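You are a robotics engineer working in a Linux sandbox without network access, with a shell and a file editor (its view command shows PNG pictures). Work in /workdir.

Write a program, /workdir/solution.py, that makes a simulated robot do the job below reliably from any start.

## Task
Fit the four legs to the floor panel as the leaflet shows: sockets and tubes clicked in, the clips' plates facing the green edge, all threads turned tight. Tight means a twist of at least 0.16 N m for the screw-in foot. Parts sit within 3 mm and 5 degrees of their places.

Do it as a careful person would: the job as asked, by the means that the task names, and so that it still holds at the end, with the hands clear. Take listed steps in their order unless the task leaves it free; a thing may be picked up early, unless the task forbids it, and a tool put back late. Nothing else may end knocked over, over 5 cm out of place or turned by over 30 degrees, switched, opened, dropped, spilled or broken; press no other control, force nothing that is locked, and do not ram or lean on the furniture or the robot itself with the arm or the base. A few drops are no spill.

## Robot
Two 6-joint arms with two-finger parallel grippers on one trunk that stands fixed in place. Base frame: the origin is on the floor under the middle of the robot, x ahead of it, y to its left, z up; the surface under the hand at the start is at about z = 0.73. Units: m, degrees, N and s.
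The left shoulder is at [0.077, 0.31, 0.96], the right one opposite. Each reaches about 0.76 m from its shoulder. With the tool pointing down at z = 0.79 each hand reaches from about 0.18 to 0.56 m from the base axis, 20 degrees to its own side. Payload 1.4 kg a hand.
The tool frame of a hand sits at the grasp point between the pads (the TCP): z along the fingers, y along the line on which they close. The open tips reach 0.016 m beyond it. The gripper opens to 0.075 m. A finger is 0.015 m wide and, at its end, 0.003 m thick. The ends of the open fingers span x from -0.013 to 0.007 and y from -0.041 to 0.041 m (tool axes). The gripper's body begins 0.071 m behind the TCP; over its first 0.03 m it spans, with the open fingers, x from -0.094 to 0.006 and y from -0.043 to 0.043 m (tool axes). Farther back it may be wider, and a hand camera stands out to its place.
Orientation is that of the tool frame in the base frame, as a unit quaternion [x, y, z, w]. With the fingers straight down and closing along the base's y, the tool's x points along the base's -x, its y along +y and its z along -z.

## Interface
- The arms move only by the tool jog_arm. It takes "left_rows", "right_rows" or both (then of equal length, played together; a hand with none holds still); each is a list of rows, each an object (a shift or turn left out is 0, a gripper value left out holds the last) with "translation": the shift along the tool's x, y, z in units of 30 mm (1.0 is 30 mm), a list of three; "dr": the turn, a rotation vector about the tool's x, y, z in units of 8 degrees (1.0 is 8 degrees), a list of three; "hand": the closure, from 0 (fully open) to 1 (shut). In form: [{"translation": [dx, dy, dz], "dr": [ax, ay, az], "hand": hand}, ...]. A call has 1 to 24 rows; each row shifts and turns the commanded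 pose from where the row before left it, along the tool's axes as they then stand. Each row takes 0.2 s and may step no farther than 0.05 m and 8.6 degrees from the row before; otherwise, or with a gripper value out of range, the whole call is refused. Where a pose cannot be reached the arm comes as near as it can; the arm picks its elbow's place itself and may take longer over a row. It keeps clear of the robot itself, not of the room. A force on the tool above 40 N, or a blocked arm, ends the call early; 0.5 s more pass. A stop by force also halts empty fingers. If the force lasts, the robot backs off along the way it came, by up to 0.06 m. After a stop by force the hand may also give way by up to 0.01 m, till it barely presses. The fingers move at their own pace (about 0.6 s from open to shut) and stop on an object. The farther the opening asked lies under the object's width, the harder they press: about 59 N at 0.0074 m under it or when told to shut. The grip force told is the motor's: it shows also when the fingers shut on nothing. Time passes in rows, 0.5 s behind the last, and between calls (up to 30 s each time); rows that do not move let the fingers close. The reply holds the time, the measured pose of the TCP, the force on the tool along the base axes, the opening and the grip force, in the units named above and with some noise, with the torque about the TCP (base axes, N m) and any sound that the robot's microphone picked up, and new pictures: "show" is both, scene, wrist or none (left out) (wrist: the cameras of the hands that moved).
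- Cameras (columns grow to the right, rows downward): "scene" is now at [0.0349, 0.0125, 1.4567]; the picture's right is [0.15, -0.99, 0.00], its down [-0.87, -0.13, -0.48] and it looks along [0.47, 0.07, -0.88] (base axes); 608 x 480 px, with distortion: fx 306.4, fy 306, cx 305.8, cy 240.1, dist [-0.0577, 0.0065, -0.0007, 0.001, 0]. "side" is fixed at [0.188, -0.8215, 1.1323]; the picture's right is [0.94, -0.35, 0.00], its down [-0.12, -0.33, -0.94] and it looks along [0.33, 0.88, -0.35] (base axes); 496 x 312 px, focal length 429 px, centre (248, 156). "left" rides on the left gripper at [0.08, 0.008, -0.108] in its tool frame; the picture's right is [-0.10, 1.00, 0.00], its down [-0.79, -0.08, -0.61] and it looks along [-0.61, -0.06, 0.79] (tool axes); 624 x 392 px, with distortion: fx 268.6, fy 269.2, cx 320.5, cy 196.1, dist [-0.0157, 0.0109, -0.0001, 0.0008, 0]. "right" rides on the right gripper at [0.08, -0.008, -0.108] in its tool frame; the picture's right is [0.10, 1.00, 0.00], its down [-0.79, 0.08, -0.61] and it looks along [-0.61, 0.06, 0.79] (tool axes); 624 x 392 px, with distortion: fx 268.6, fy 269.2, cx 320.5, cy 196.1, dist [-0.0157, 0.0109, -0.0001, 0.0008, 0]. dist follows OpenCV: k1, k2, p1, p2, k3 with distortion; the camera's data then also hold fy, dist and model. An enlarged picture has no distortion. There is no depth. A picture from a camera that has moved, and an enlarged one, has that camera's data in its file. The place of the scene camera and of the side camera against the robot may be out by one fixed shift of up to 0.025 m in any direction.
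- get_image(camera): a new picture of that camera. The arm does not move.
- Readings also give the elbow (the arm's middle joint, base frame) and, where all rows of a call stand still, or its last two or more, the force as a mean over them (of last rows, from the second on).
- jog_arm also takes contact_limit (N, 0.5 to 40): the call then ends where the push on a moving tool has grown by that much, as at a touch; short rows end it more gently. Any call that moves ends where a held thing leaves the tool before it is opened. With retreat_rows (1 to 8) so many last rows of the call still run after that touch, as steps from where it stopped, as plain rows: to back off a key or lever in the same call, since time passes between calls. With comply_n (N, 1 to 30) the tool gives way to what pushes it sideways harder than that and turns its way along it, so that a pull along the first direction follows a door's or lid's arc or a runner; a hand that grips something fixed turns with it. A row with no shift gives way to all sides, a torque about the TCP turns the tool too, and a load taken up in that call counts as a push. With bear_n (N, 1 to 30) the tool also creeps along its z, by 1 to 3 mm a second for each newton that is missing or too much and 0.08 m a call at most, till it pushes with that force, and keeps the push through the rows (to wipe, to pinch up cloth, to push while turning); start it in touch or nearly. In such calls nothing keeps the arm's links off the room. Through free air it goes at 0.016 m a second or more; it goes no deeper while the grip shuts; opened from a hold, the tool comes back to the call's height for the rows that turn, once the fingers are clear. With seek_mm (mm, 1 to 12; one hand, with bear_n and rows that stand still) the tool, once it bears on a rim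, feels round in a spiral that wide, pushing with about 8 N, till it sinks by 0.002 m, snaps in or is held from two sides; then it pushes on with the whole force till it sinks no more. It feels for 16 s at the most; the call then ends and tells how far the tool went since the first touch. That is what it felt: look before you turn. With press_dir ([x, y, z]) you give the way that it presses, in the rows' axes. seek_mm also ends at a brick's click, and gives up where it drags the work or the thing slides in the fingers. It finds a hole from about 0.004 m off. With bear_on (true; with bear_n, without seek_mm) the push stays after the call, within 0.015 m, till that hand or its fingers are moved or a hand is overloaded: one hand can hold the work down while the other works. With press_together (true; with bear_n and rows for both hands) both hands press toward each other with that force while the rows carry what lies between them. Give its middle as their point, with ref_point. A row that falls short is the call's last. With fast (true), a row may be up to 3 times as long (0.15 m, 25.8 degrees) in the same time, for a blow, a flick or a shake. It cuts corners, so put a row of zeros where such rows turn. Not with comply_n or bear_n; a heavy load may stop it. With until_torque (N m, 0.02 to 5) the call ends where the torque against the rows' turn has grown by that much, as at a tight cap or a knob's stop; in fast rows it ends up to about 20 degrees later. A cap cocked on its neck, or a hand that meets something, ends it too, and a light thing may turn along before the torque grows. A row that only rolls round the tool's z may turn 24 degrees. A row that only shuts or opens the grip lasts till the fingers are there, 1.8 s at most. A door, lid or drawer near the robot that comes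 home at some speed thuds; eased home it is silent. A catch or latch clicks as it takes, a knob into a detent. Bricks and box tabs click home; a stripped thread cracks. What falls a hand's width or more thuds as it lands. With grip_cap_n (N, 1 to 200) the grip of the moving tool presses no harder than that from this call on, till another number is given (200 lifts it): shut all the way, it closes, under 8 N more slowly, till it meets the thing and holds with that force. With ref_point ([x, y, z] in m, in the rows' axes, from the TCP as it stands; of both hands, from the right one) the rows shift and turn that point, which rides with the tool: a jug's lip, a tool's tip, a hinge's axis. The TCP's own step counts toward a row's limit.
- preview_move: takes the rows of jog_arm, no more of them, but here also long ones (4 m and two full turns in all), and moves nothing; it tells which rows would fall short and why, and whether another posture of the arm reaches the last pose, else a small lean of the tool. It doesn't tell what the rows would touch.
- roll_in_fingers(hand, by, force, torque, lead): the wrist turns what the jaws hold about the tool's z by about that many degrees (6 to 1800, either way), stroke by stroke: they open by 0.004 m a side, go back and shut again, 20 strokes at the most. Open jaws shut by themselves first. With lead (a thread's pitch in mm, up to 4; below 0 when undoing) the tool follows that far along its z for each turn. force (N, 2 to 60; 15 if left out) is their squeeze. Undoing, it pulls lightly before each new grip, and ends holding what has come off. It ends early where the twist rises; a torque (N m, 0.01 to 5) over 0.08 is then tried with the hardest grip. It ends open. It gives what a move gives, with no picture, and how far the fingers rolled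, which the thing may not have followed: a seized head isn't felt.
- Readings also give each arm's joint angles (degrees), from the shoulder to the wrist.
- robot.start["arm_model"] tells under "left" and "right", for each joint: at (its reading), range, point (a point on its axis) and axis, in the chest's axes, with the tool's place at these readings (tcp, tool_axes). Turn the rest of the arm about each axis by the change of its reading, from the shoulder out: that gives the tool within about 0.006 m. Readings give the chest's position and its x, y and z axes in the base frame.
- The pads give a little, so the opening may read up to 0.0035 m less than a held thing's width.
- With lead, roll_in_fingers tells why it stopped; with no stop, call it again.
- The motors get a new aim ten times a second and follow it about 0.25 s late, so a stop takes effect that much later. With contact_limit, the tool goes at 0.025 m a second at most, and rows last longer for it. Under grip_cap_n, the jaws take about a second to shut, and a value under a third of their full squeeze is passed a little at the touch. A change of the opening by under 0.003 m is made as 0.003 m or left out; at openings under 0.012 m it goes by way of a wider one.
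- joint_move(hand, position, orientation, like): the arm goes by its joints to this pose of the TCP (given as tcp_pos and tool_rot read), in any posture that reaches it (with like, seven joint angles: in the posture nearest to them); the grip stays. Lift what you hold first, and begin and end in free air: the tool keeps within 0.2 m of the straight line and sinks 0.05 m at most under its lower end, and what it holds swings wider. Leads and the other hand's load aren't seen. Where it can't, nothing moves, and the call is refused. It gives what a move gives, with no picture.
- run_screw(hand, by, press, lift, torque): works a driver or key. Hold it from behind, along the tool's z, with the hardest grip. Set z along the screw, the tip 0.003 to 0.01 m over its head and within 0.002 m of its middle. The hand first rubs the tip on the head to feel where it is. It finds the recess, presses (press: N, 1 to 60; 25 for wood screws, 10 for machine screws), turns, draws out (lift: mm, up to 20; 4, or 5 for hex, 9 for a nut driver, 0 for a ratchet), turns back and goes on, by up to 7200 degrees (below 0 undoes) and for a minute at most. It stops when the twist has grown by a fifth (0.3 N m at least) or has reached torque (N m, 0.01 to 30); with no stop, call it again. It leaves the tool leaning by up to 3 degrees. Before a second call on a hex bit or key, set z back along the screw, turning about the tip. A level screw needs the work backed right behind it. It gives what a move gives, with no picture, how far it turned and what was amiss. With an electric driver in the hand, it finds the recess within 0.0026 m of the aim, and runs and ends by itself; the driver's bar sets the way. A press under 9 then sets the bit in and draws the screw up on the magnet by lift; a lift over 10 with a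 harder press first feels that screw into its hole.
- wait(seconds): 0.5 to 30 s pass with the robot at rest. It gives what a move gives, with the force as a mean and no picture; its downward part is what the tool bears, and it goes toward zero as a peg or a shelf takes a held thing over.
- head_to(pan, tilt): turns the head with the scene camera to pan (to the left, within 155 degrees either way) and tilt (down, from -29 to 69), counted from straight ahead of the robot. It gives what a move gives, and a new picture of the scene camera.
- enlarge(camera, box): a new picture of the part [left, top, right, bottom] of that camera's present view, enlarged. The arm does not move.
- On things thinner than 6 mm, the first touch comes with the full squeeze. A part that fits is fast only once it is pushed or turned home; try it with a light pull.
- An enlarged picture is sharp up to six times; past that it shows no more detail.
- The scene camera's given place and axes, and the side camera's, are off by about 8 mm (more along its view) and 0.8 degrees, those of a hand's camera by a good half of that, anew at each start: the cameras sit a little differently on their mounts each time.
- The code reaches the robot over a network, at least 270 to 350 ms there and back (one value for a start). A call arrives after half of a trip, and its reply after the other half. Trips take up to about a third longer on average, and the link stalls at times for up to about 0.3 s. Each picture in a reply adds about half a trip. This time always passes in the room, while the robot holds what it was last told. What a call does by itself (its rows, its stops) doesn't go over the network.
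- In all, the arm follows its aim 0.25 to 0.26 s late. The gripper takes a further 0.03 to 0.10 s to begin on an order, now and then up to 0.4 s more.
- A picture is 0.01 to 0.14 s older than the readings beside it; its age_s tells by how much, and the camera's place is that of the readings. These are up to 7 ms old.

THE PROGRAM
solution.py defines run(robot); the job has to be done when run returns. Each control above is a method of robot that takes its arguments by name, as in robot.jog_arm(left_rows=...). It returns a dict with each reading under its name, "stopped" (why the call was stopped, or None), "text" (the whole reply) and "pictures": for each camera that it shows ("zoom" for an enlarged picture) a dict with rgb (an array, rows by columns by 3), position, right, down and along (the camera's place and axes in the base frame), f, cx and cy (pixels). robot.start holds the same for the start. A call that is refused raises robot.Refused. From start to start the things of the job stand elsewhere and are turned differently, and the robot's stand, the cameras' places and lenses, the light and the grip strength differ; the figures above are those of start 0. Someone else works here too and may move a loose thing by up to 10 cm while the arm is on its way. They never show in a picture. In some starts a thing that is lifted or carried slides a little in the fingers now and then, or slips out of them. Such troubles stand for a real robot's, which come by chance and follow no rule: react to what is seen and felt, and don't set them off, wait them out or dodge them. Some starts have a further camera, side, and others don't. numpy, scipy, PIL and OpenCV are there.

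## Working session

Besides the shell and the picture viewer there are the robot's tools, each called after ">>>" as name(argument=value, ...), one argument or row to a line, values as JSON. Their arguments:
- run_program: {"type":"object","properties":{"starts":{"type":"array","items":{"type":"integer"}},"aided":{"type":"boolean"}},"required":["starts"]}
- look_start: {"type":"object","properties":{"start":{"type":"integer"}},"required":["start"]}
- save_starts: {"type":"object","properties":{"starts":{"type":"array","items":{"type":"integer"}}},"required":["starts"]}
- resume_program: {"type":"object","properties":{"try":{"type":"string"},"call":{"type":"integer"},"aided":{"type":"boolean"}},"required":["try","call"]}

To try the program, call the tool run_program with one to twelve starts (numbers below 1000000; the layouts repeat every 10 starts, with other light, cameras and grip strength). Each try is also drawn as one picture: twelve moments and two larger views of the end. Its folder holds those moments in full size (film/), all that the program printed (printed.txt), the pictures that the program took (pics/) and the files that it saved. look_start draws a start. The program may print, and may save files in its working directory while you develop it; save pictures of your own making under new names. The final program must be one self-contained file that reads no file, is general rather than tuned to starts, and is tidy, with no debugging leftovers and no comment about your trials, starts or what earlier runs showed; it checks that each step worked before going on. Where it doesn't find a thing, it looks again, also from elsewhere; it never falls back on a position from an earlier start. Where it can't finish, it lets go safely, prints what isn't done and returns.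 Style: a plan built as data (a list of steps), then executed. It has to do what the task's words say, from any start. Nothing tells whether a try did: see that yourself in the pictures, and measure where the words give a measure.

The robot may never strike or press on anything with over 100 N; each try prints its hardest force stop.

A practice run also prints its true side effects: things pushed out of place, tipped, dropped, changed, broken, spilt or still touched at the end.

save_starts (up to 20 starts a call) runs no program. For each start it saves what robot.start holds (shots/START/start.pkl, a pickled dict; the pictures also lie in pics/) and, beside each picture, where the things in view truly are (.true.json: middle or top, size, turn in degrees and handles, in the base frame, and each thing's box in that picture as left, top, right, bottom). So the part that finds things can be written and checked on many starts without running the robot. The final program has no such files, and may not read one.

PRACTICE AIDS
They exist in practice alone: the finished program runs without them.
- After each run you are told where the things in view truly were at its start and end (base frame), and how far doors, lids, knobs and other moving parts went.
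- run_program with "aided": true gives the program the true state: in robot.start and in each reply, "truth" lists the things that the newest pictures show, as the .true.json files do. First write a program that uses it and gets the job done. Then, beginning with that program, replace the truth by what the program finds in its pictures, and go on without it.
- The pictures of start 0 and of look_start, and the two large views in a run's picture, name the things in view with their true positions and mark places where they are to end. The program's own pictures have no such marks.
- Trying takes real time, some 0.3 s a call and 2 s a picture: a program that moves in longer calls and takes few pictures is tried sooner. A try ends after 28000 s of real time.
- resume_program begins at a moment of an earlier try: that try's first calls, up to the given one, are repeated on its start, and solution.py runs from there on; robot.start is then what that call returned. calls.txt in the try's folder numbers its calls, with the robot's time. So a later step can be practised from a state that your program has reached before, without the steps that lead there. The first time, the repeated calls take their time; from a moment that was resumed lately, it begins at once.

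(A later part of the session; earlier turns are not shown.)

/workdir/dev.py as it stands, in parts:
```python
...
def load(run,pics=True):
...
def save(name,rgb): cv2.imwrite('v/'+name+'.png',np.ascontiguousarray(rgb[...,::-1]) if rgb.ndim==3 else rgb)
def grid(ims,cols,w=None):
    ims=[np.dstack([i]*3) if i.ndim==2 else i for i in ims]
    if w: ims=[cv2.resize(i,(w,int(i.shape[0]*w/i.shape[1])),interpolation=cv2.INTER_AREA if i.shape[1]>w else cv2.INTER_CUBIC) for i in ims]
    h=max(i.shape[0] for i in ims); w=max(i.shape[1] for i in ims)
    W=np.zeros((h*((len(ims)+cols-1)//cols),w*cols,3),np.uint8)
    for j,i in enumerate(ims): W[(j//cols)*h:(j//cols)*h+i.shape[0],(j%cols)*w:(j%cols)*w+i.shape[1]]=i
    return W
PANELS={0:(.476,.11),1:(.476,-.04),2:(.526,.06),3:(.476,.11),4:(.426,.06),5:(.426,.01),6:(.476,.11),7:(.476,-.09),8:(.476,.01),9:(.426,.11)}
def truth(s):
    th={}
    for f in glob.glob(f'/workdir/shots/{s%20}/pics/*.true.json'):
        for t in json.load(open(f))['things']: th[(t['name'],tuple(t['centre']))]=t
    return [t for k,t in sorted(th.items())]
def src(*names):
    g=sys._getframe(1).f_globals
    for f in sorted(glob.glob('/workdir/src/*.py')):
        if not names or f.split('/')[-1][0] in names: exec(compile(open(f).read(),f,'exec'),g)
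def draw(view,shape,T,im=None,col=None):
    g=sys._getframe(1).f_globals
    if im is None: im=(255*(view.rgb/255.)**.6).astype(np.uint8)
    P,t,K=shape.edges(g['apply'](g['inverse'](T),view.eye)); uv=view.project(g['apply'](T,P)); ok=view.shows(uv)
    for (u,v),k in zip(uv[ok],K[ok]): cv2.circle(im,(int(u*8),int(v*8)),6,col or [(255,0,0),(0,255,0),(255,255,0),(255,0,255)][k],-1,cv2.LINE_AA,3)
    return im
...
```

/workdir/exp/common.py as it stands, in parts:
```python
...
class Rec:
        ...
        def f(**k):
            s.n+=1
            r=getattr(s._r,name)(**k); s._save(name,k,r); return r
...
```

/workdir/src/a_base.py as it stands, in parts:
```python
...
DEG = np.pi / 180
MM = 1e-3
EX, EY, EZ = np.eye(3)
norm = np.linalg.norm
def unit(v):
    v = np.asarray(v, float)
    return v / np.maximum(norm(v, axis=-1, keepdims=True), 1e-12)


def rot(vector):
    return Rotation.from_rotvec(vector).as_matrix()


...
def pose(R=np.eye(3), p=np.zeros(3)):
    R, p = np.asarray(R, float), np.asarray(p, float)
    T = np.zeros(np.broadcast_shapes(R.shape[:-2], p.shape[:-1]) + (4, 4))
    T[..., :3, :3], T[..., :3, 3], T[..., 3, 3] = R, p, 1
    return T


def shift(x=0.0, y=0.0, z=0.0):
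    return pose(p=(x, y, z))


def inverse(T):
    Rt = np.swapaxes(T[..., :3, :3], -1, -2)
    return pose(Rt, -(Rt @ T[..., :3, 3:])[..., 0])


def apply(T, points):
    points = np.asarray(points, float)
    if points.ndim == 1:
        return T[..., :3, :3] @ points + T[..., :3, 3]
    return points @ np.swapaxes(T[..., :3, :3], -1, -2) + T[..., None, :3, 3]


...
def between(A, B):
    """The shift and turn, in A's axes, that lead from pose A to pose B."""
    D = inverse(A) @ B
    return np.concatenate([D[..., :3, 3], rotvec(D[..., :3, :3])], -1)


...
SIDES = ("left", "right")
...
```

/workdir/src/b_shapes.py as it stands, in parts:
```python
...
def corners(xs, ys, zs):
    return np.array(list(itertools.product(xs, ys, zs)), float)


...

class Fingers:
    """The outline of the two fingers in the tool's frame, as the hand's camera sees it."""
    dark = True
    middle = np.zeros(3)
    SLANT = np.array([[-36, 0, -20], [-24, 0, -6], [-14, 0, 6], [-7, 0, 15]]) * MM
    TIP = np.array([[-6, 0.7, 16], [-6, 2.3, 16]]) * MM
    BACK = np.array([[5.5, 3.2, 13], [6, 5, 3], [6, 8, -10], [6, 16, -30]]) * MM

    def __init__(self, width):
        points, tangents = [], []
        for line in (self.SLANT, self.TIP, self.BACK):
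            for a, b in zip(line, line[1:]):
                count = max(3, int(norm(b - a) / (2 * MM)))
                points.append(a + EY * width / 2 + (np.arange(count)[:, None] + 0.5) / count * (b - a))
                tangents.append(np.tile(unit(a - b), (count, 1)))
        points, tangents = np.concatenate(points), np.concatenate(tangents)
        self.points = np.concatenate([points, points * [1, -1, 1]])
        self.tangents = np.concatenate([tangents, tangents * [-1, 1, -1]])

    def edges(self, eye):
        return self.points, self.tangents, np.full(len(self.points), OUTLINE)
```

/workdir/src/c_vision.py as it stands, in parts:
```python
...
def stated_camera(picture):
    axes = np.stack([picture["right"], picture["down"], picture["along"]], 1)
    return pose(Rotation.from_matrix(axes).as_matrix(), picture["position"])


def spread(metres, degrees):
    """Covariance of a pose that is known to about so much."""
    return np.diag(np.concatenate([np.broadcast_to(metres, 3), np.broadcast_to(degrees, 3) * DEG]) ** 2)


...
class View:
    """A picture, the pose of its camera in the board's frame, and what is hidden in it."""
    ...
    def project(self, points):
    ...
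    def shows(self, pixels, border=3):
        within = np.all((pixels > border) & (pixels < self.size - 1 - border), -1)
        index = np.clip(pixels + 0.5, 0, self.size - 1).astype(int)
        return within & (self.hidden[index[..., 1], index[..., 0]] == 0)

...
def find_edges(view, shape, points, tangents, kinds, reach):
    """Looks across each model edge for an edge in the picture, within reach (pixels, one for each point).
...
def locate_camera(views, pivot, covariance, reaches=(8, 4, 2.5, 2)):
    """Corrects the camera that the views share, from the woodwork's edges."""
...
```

View /workdir/v/a.png

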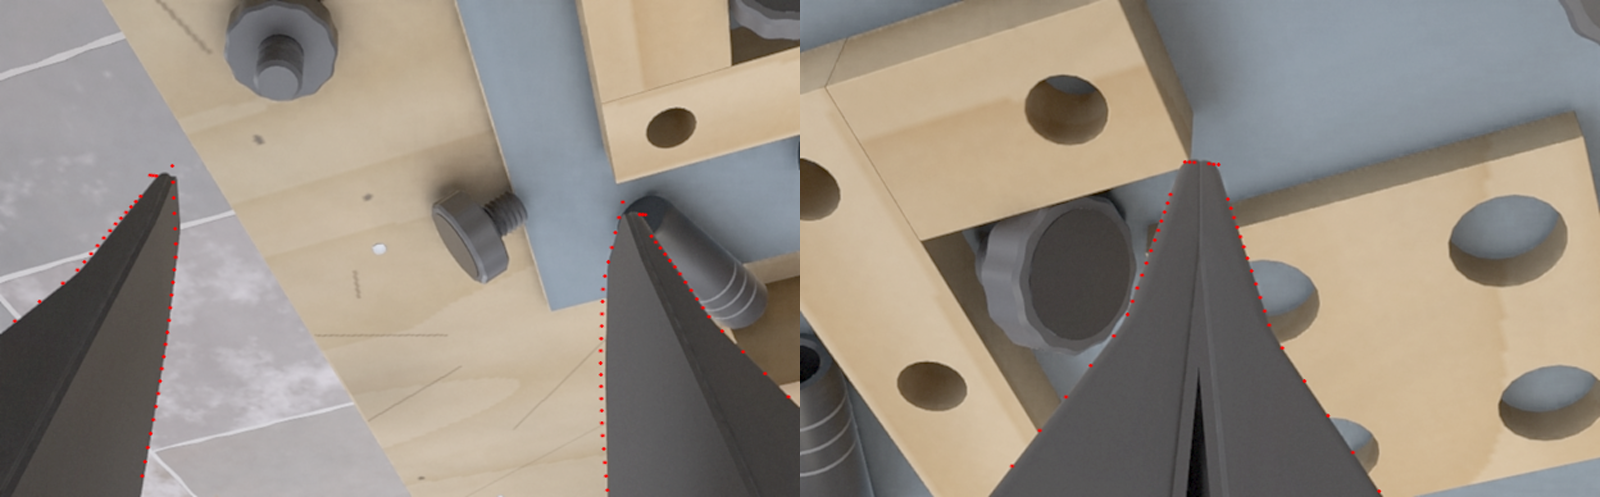

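```bash
cd /workdir && export OMP_NUM_THREADS=1 OPENBLAS_NUM_THREADS=1 && python - <<'E'
s=open('src/b_shapes.py').read()
i=s.index('class Fingers:')
s=s[:i]+'''class Fingers:
    """The outline of the two fingers in the tool's frame, as the hand's camera sees it."""
    dark = True
    middle = np.zeros(3)
    OUTLINE = np.array([[-43, 0, -26], [-25, 0, -8], [-7, 0, 15], [4, 0, 16], [5, 1.3, 16], [5, 2.6, 14.5],
                        [6, 6.5, -7], [6, 15, -30]]) * MM

    def __init__(self, width):
        points, tangents = [], []
        for a, b in zip(self.OUTLINE, self.OUTLINE[1:]):
            count = max(2, int(norm(b - a) / (2 * MM)))
            points.append(a + EY * width / 2 + (np.arange(count)[:, None] + 0.5) / count * (b - a))
            tangents.append(np.tile(unit(a - b), (count, 1)))
        points, tangents = np.concatenate(points), np.concatenate(tangents)
        self.points = np.concatenate([points, points * [1, -1, 1]])
        self.tangents = np.concatenate([tangents, tangents * [-1, 1, -1]])

    def edges(self, eye):
        return self.points, self.tangents, np.full(len(self.points), OUTLINE)
'''
open('src/b_shapes.py','w').write(s)
E
cat > t.py <<'E'
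from dev import *; src('a','b','c')
V=[]
for s in range(20):
    r=pickle.load(open(f'shots/{s}/start.pkl','rb'))
    for a in SIDES:
        T=pose(Rotation.from_quat(r[a+'_tool_rot']).as_matrix(),r[a+'_tcp_pos']); p=r['pictures'][a]; V.append((View(p,inverse(T)@stated_camera(p)),r[a+'_width']))
M=np.array([between(V[i%2][0].camera,v.camera) for i,(v,w) in enumerate(V)]); print('stated mounts',M.std(0)*1e3,V[0][0].camera,V[1][0].camera)
Fingers.OUTLINE=Fingers.OUTLINE.copy(); O=Fingers.OUTLINE
for it in range(6):
    Ts=[];R=[]
    for v,w in V:
        F=Fingers(w); f=fit(F,[v],np.eye(4),spread(.004,.4),(16,10,6,3,2),in_pixels=True,pivot=v.eye); Ts.append(f.pose); R.append(f.support[0])
    D=between(np.eye(4),np.array(Ts)); ok=np.array(R)>np.median(R)-.15; m=D[ok].mean(0); print(it,ok.sum(),np.round(np.median(R),2),'mean',(m*1e3).round(1),'sd',(D[ok].std(0)*1e3).round(1))
    tg=[]
    for (v,w),T,o in zip(V,Ts,ok):
        if not o: continue
        F=Fingers(w); p=apply(T,F.points); uv,n,f,c=find_edges(v,F,p,F.tangents@T[:3,:3].T,np.zeros(len(p),int),np.full(len(p),3.)); g=(c>.15)&v.shows(uv)
        tg.append((v,w,T@shift(*-m[:3]*[1,0,1]),g,uv+n*f[:,None],n))
    cnt=[max(2,int(norm(b-a)/(2*MM))) for a,b in zip(O,O[1:])]
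    free=np.array([[1,0,1],[1,0,1],[1,0,1],[1,0,1],[1,1,1],[1,1,1],[1,1,1],[1,1,1]],bool); O0=O+m[:3]*[1,0,1]
    def res(x):
        Q=O0.copy(); Q[free]+=x*MM; P=np.concatenate([a+(np.arange(c)[:,None]+.5)/c*(b-a) for a,b,c in zip(Q,Q[1:],cnt)]); out=[]
        for v,w,T,g,t,n in tg:
            p=P+EY*w/2; e=((v.project(apply(T,np.r_[p,p*[1,-1,1]]))-t)*n).sum(1)[g]; out.append(e/np.sqrt(1+(e/.7)**2))
        return np.concatenate(out+[x*.7])
    s=least_squares(res,np.zeros(free.sum())); O[:]=O0; O[free]+=s.x*MM; print('   ',(O*1e3).round(1).tolist(),np.median(abs(s.fun)).round(2))
print(np.round(R,2)); print((D[:,:3]*1e3).round(1).T)
ims=[cv2.resize(draw(v,Fingers(w),T)[130:330,170:470],None,fx=2,fy=2) for (v,w),T in list(zip(V,Ts))[:6]]
save('a',grid(ims,3))
E
python t.py
```

```text
stated mounts [0.4927 0.332  0.3797 1.2691 1.3319 1.1282] [[-0.0987 -0.7863 -0.6099  0.0806]
 [ 0.9951 -0.0777 -0.0609  0.008 ]
 [ 0.0005 -0.613   0.7901 -0.1079]
 [ 0.      0.      0.      1.    ]] [[ 0.0957 -0.7863 -0.6105  0.0803]
 [ 0.9954  0.0761  0.0579 -0.0075]
 [ 0.0009 -0.6132  0.7899 -0.1065]
 [ 0.      0.      0.      1.    ]]
0 39 0.71 mean [ 0.7  0.3 -1.5  0.9  6.7 -0.4] sd [3.6 2.9 4.8 3.4 2.  2.3]
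    [[-38.2, 0.0, -31.6], [-25.5, 0.0, -11.3], [-6.0, 0.0, 14.0], [4.8, 0.0, 14.7], [6.2, 1.5, 14.7], [6.5, 2.5, 13.1], [6.4, 7.4, -12.5], [7.0, 14.8, -31.7]] 0.18
1 39 0.97 mean [-0.   0.3 -0.   0.7  3.1  0.1] sd [3.5 2.9 4.8 3.8 3.  3. ]
    [[-38.0, 0.0, -31.8], [-24.3, 0.0, -10.0], [-6.0, 0.0, 14.2], [5.0, 0.0, 14.8], [6.3, 1.5, 14.6], [6.7, 2.4, 13.0], [6.8, 7.1, -12.8], [7.3, 14.5, -31.9]] 0.12
2 39 0.97 mean [-0.   0.3 -0.   0.7  2.   0.3] sd [3.5 2.9 4.8 3.8 3.2 3.3]
    [[-37.9, 0.0, -31.8], [-23.3, 0.0, -8.6], [-5.8, 0.0, 14.3], [5.1, 0.0, 14.7], [6.3, 1.5, 14.6], [6.9, 2.3, 12.9], [7.1, 6.9, -13.2], [7.8, 14.0, -32.1]] 0.11
3 39 0.97 mean [-0.   0.3 -0.   0.7  1.3  0.5] sd [3.5 2.9 4.8 3.9 3.2 3.4]
    [[-37.9, 0.0, -31.9], [-22.3, 0.0, -7.0], [-5.6, 0.0, 14.4], [5.2, 0.0, 14.7], [6.3, 1.5, 14.6], [7.0, 2.3, 12.7], [7.4, 6.7, -13.6], [8.3, 13.5, -32.2]] 0.11
4 39 0.97 mean [-0.   0.3 -0.   0.6  0.9  0.5] sd [3.5 2.9 4.8 4.1 3.2 3.3]
    [[-37.9, 0.0, -31.9], [-21.2, 0.0, -5.4], [-5.4, 0.0, 14.5], [5.3, 0.0, 14.7], [6.3, 1.5, 14.5], [7.1, 2.2, 12.6], [7.6, 6.5, -14.0], [8.7, 13.1, -32.4]] 0.11
5 39 0.97 mean [-0.   0.3 -0.   0.6  0.6  0.6] sd [3.5 2.9 4.8 4.3 3.3 3.3]
    [[-37.9, 0.0, -31.9], [-20.2, 0.0, -3.8], [-5.2, 0.0, 14.5], [5.4, 0.0, 14.6], [6.3, 1.5, 14.5], [7.2, 2.2, 12.5], [7.8, 6.4, -14.2], [9.0, 12.7, -32.5]] 0.1
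[0.86 0.96 0.98 0.99 0.98 0.95 0.96 0.98 0.97 0.94 0.98 0.97 0.94 1.   1.   0.91 0.97 0.98 1.   0.97 0.85 0.95 0.99 0.94 0.98 0.98 0.92 0.97 0.97 0.96 0.49 1.   0.93 0.98 1.   0.92 0.98 0.89 1.
 0.96]
[[ -0.3  -2.9   0.1  -1.8  -1.6  -1.5   2.   -2.1  -1.1  -3.   -2.2   2.3   0.7  -3.9   2.8   2.4   3.6   3.6   3.6  -6.1   0.9  -0.3   0.4   2.1  -0.9   2.5   2.8  -7.5   3.   -8.6  -3.5   1.8
    2.   -3.5   1.9   5.5   9.   -4.8  -2.7   1.6]
 [ -2.3  -2.2   1.3   5.3   3.9   2.7   5.4  -4.9   2.5   1.5   1.    5.4  -1.5  -0.3  -0.9  -2.8   3.7   1.4   1.8  -2.5  -0.8  -0.1   0.1  -3.2   0.8  -6.4  -2.9   2.1   0.5   6.   -0.1   0.7
    0.    2.8  -1.9  -3.9   3.6  -1.9  -0.9  -1.7]
 [  2.4   1.9  -0.3   7.7   6.2   1.4  -5.7   7.2   1.7  -1.8  -1.4  -0.9  -2.4  -1.7  -1.8  -4.1  -5.6  -5.   -1.8  10.   -2.8   2.8   1.1   0.2  -2.7   0.7   5.8   5.1   6.3   6.1  12.   -0.3
   -6.1   3.3  -9.4  -2.9 -13.9  -3.3   0.4   3.2]]
```

View /workdir/v/a.png

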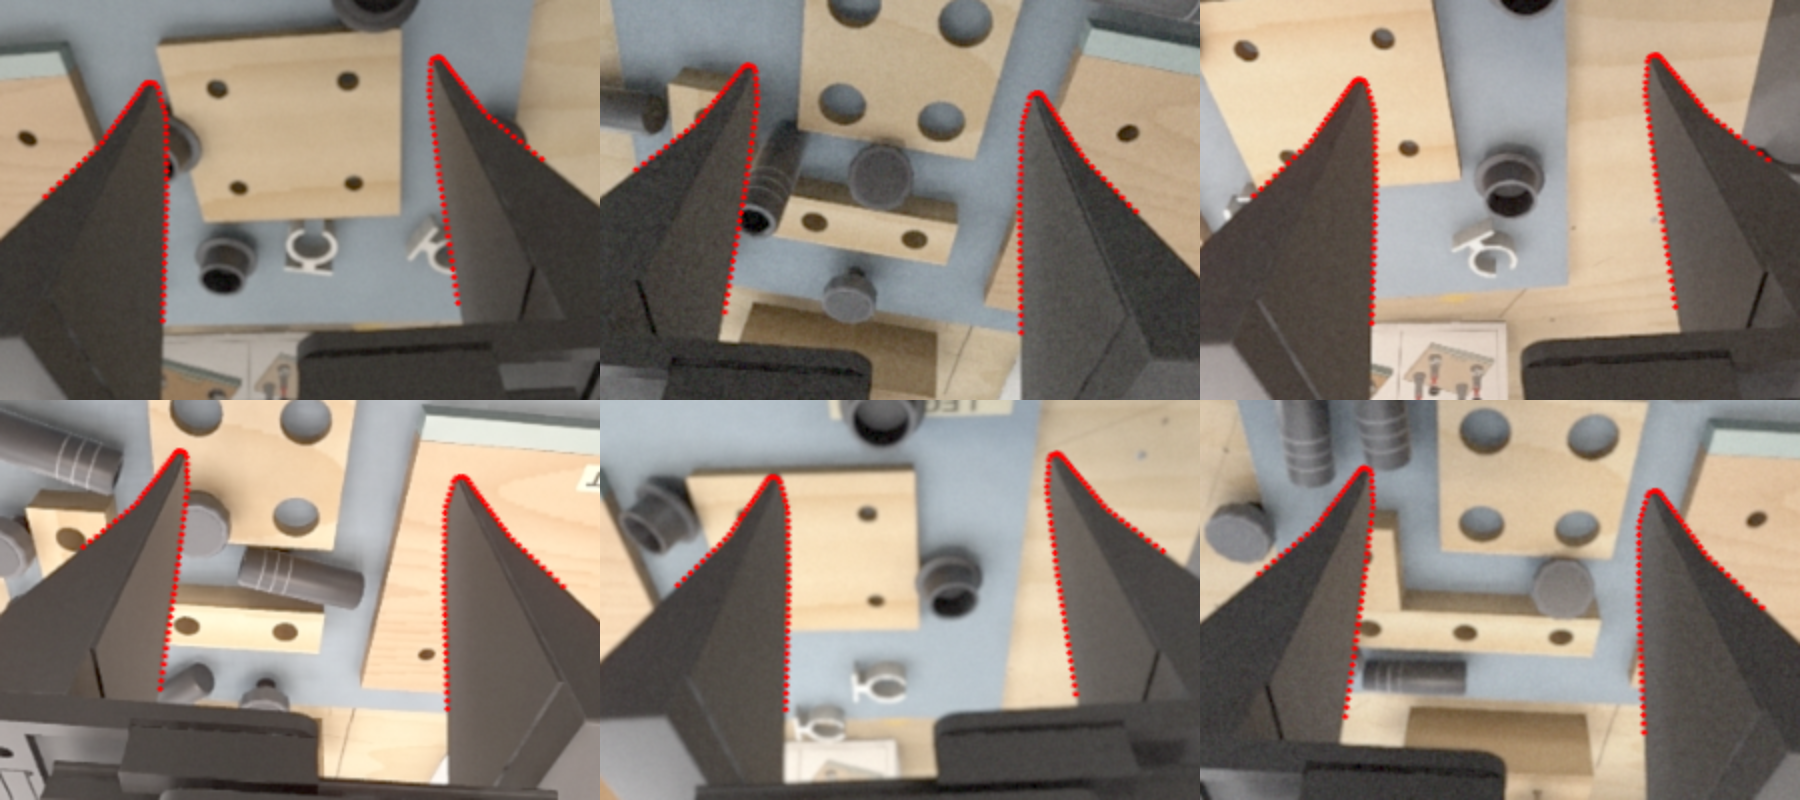

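```bash
cd /workdir && export OMP_NUM_THREADS=1 OPENBLAS_NUM_THREADS=1 && python - <<'E'
s=open('src/b_shapes.py').read()
i=s.index('    OUTLINE = np.array([[-43'); j=s.index('    def __init__(self, width)')
s=s[:i]+'''    EDGE = np.array([[-38.4, 0, -31.2], [-20.7, 0, -3.1], [-5.7, 0, 15.2], [4.9, 0, 15.3], [5.8, 1.5, 15.2],
                     [6.7, 2.2, 13.2], [7.3, 6.4, -13.5], [8.5, 12.7, -31.8]]) * MM

'''+s[j:].replace('self.OUTLINE','self.EDGE')
open('src/b_shapes.py','w').write(s)
E
cat > t.py <<'E'
from dev import *; src('a','b','c')
def box(im,v,T,h,col):
    c=apply(T,corners(*[(-a,a) for a in h]))
    for i in range(8):
        for b in(1,2,4):
            if not i&b:
                P=v.project(np.linspace(c[i],c[i|b],12)); cv2.polylines(im,[(P*8).astype(np.int32)],False,col,1,cv2.LINE_AA,3)
plate=(shift(0.0,0,.863),(.125,.40,.03)); pole=(shift(-0.0,0,1.2),(.03,.03,.3))
leaf=(pose(rot(EZ*-5*DEG),[.325,.176,.73])@shift(-.096)@pose(rot(EY*27*DEG))@shift(.004,0,.149),(.004,.21,.149))
tools=(shift(.26,-.27,.845),(.04,.095,.115))
ims=[]
for s in(6,2,7):
    r=pickle.load(open(f'shots/{s}/start.pkl','rb')); O=shift(PANELS[s][0]-.001,PANELS[s][1])
    for c in('scene','side'):
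        if c not in r['pictures']: continue
        p=r['pictures'][c]; v=View(p,stated_camera(p)); im=(255*(v.rgb/255)**.5).astype(np.uint8)
        box(im,v,*plate,(255,0,0)); box(im,v,O@leaf[0],leaf[1],(0,255,0)); box(im,v,O@tools[0],tools[1],(0,255,255)); ims.append(im)
save('a',grid(ims,3,620))
for s in range(10):
    print(s,[(t['name'][:9],(np.array(t['centre'])-[*PANELS[s],0]).round(3).tolist(),t['size'],t['yaw']) for t in truth(s) if t['name'] not in('leg socket','leg tube','plinth clip','screw-in foot','leg kit board','unit floor panel')])
E
python t.py
```

```text
0 []
1 []
2 []
3 []
4 []
5 []
6 []
7 []
8 []
9 [('cross scr', [0.254, -0.311, 0.831], [0.032, 0.028, 0.19], -90.0), ('electric ', [0.253, -0.228, 0.889], [0.042, 0.042, 0.134], -90.0)]
```

View /workdir/v/a.png

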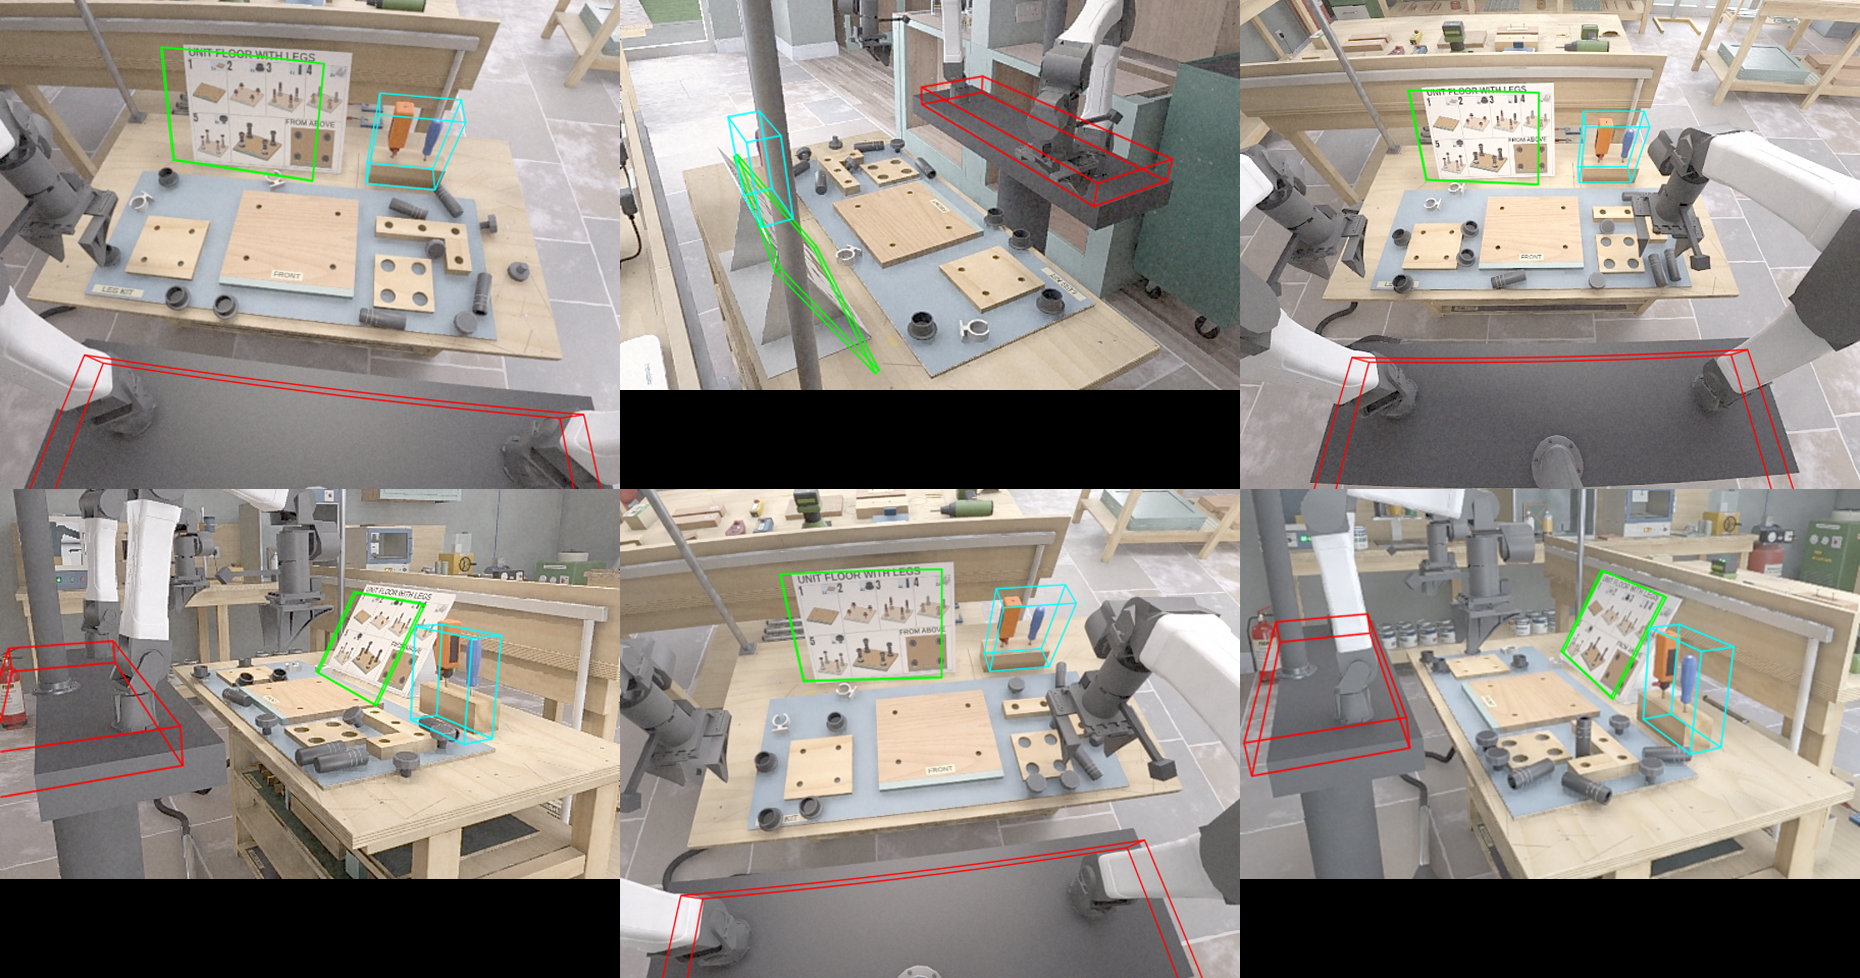

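```bash
cd /workdir && export OMP_NUM_THREADS=1 OPENBLAS_NUM_THREADS=1 && cat > t.py <<'E'
from dev import *; src('a','b','c')
def tri(s,obs,board=False,z=None):
    r=pickle.load(open(f'shots/{s}/start.pkl','rb')); V={c:View(r['pictures'][c],stated_camera(r['pictures'][c])) for c in obs}
    O=shift(PANELS[s][0]-.001,PANELS[s][1])
    for c,v in V.items():
        v.camera=inverse(O)@v.camera; f=locate_camera([v],np.array([0,0,.75]),spread(.012,1),(14,10,6,4,3,2))
        if not board: v.camera=O@v.camera
    x=least_squares(lambda x:np.concatenate([V[c].project(x)-np.array(u)*V[c].size[0]/620 for c,u in obs.items()]+([[(x[2]-z)*1e4]] if z else [])),[.2,-.1,.85]); print(x.x.round(3),x.fun.round(1))
print('plate'); tri(7,{'scene':(517,340),'side':(184,276)}); tri(2,{'scene':(515,335),'side':(228,265)}); tri(6,{'scene':(88,338),'side':(480,212)}); 
print('leaflet'); tri(7,{'scene':(335,73),'side':(441,113)},True); tri(7,{'scene':(335,187),'side':(395,209)},True); tri(7,{'scene':(172,84),'side':(367,79)},True); tri(7,{'scene':(190,187)},True,.731)
tri(2,{'scene':(314,83),'side':(455,99)},True); tri(2,{'scene':(314,179),'side':(408,207)},True); tri(6,{'scene':(184,45)},True,.995);tri(6,{'scene':(349,55)},True,.995); tri(6,{'scene':(192,158)},True,.731);tri(6,{'scene':(338,174)},True,.731)
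print('pole'); tri(7,{'scene':(125,157),'side':(255,155)},True); tri(6,{'scene':(133,122)},True,.731)
E
python t.py
```

```text
plate
[ 0.164 -0.465  0.819] [ 0.1  1.2  1.2 -0.4]
[ 0.171 -0.454  0.843] [ 0.1 -0.6 -0.4  0.2]
[0.167 0.437 0.846] [ 0.2 -0.1  0.4 -0.1]
leaflet
[ 0.377 -0.097  0.991] [-0.1  1.3  0.9 -1.4]
[ 0.247 -0.093  0.731] [ 0.2 -7.2 -5.3  5.2]
[0.385 0.323 1.   ] [ 0.1 -1.8 -1.6  2.3]
[0.271 0.352 0.731] [0. 0. 0.]
[ 0.388 -0.074  1.005] [ 0.3 -0.9 -0.6  0.9]
[ 0.25  -0.077  0.734] [ 0.6 -2.3 -1.5  1.5]
[0.387 0.319 0.995] [ 0. -0.  0.]
[ 0.381 -0.091  0.995] [0. 0. 0.]
[0.258 0.336 0.731] [0. 0. 0.]
[ 0.242 -0.092  0.731] [0. 0. 0.]
pole
[0.191 0.474 0.858] [ -0.1  24.5  28.4 -27. ]
[0.396 0.578 0.731] [-0. -0.  0.]
```

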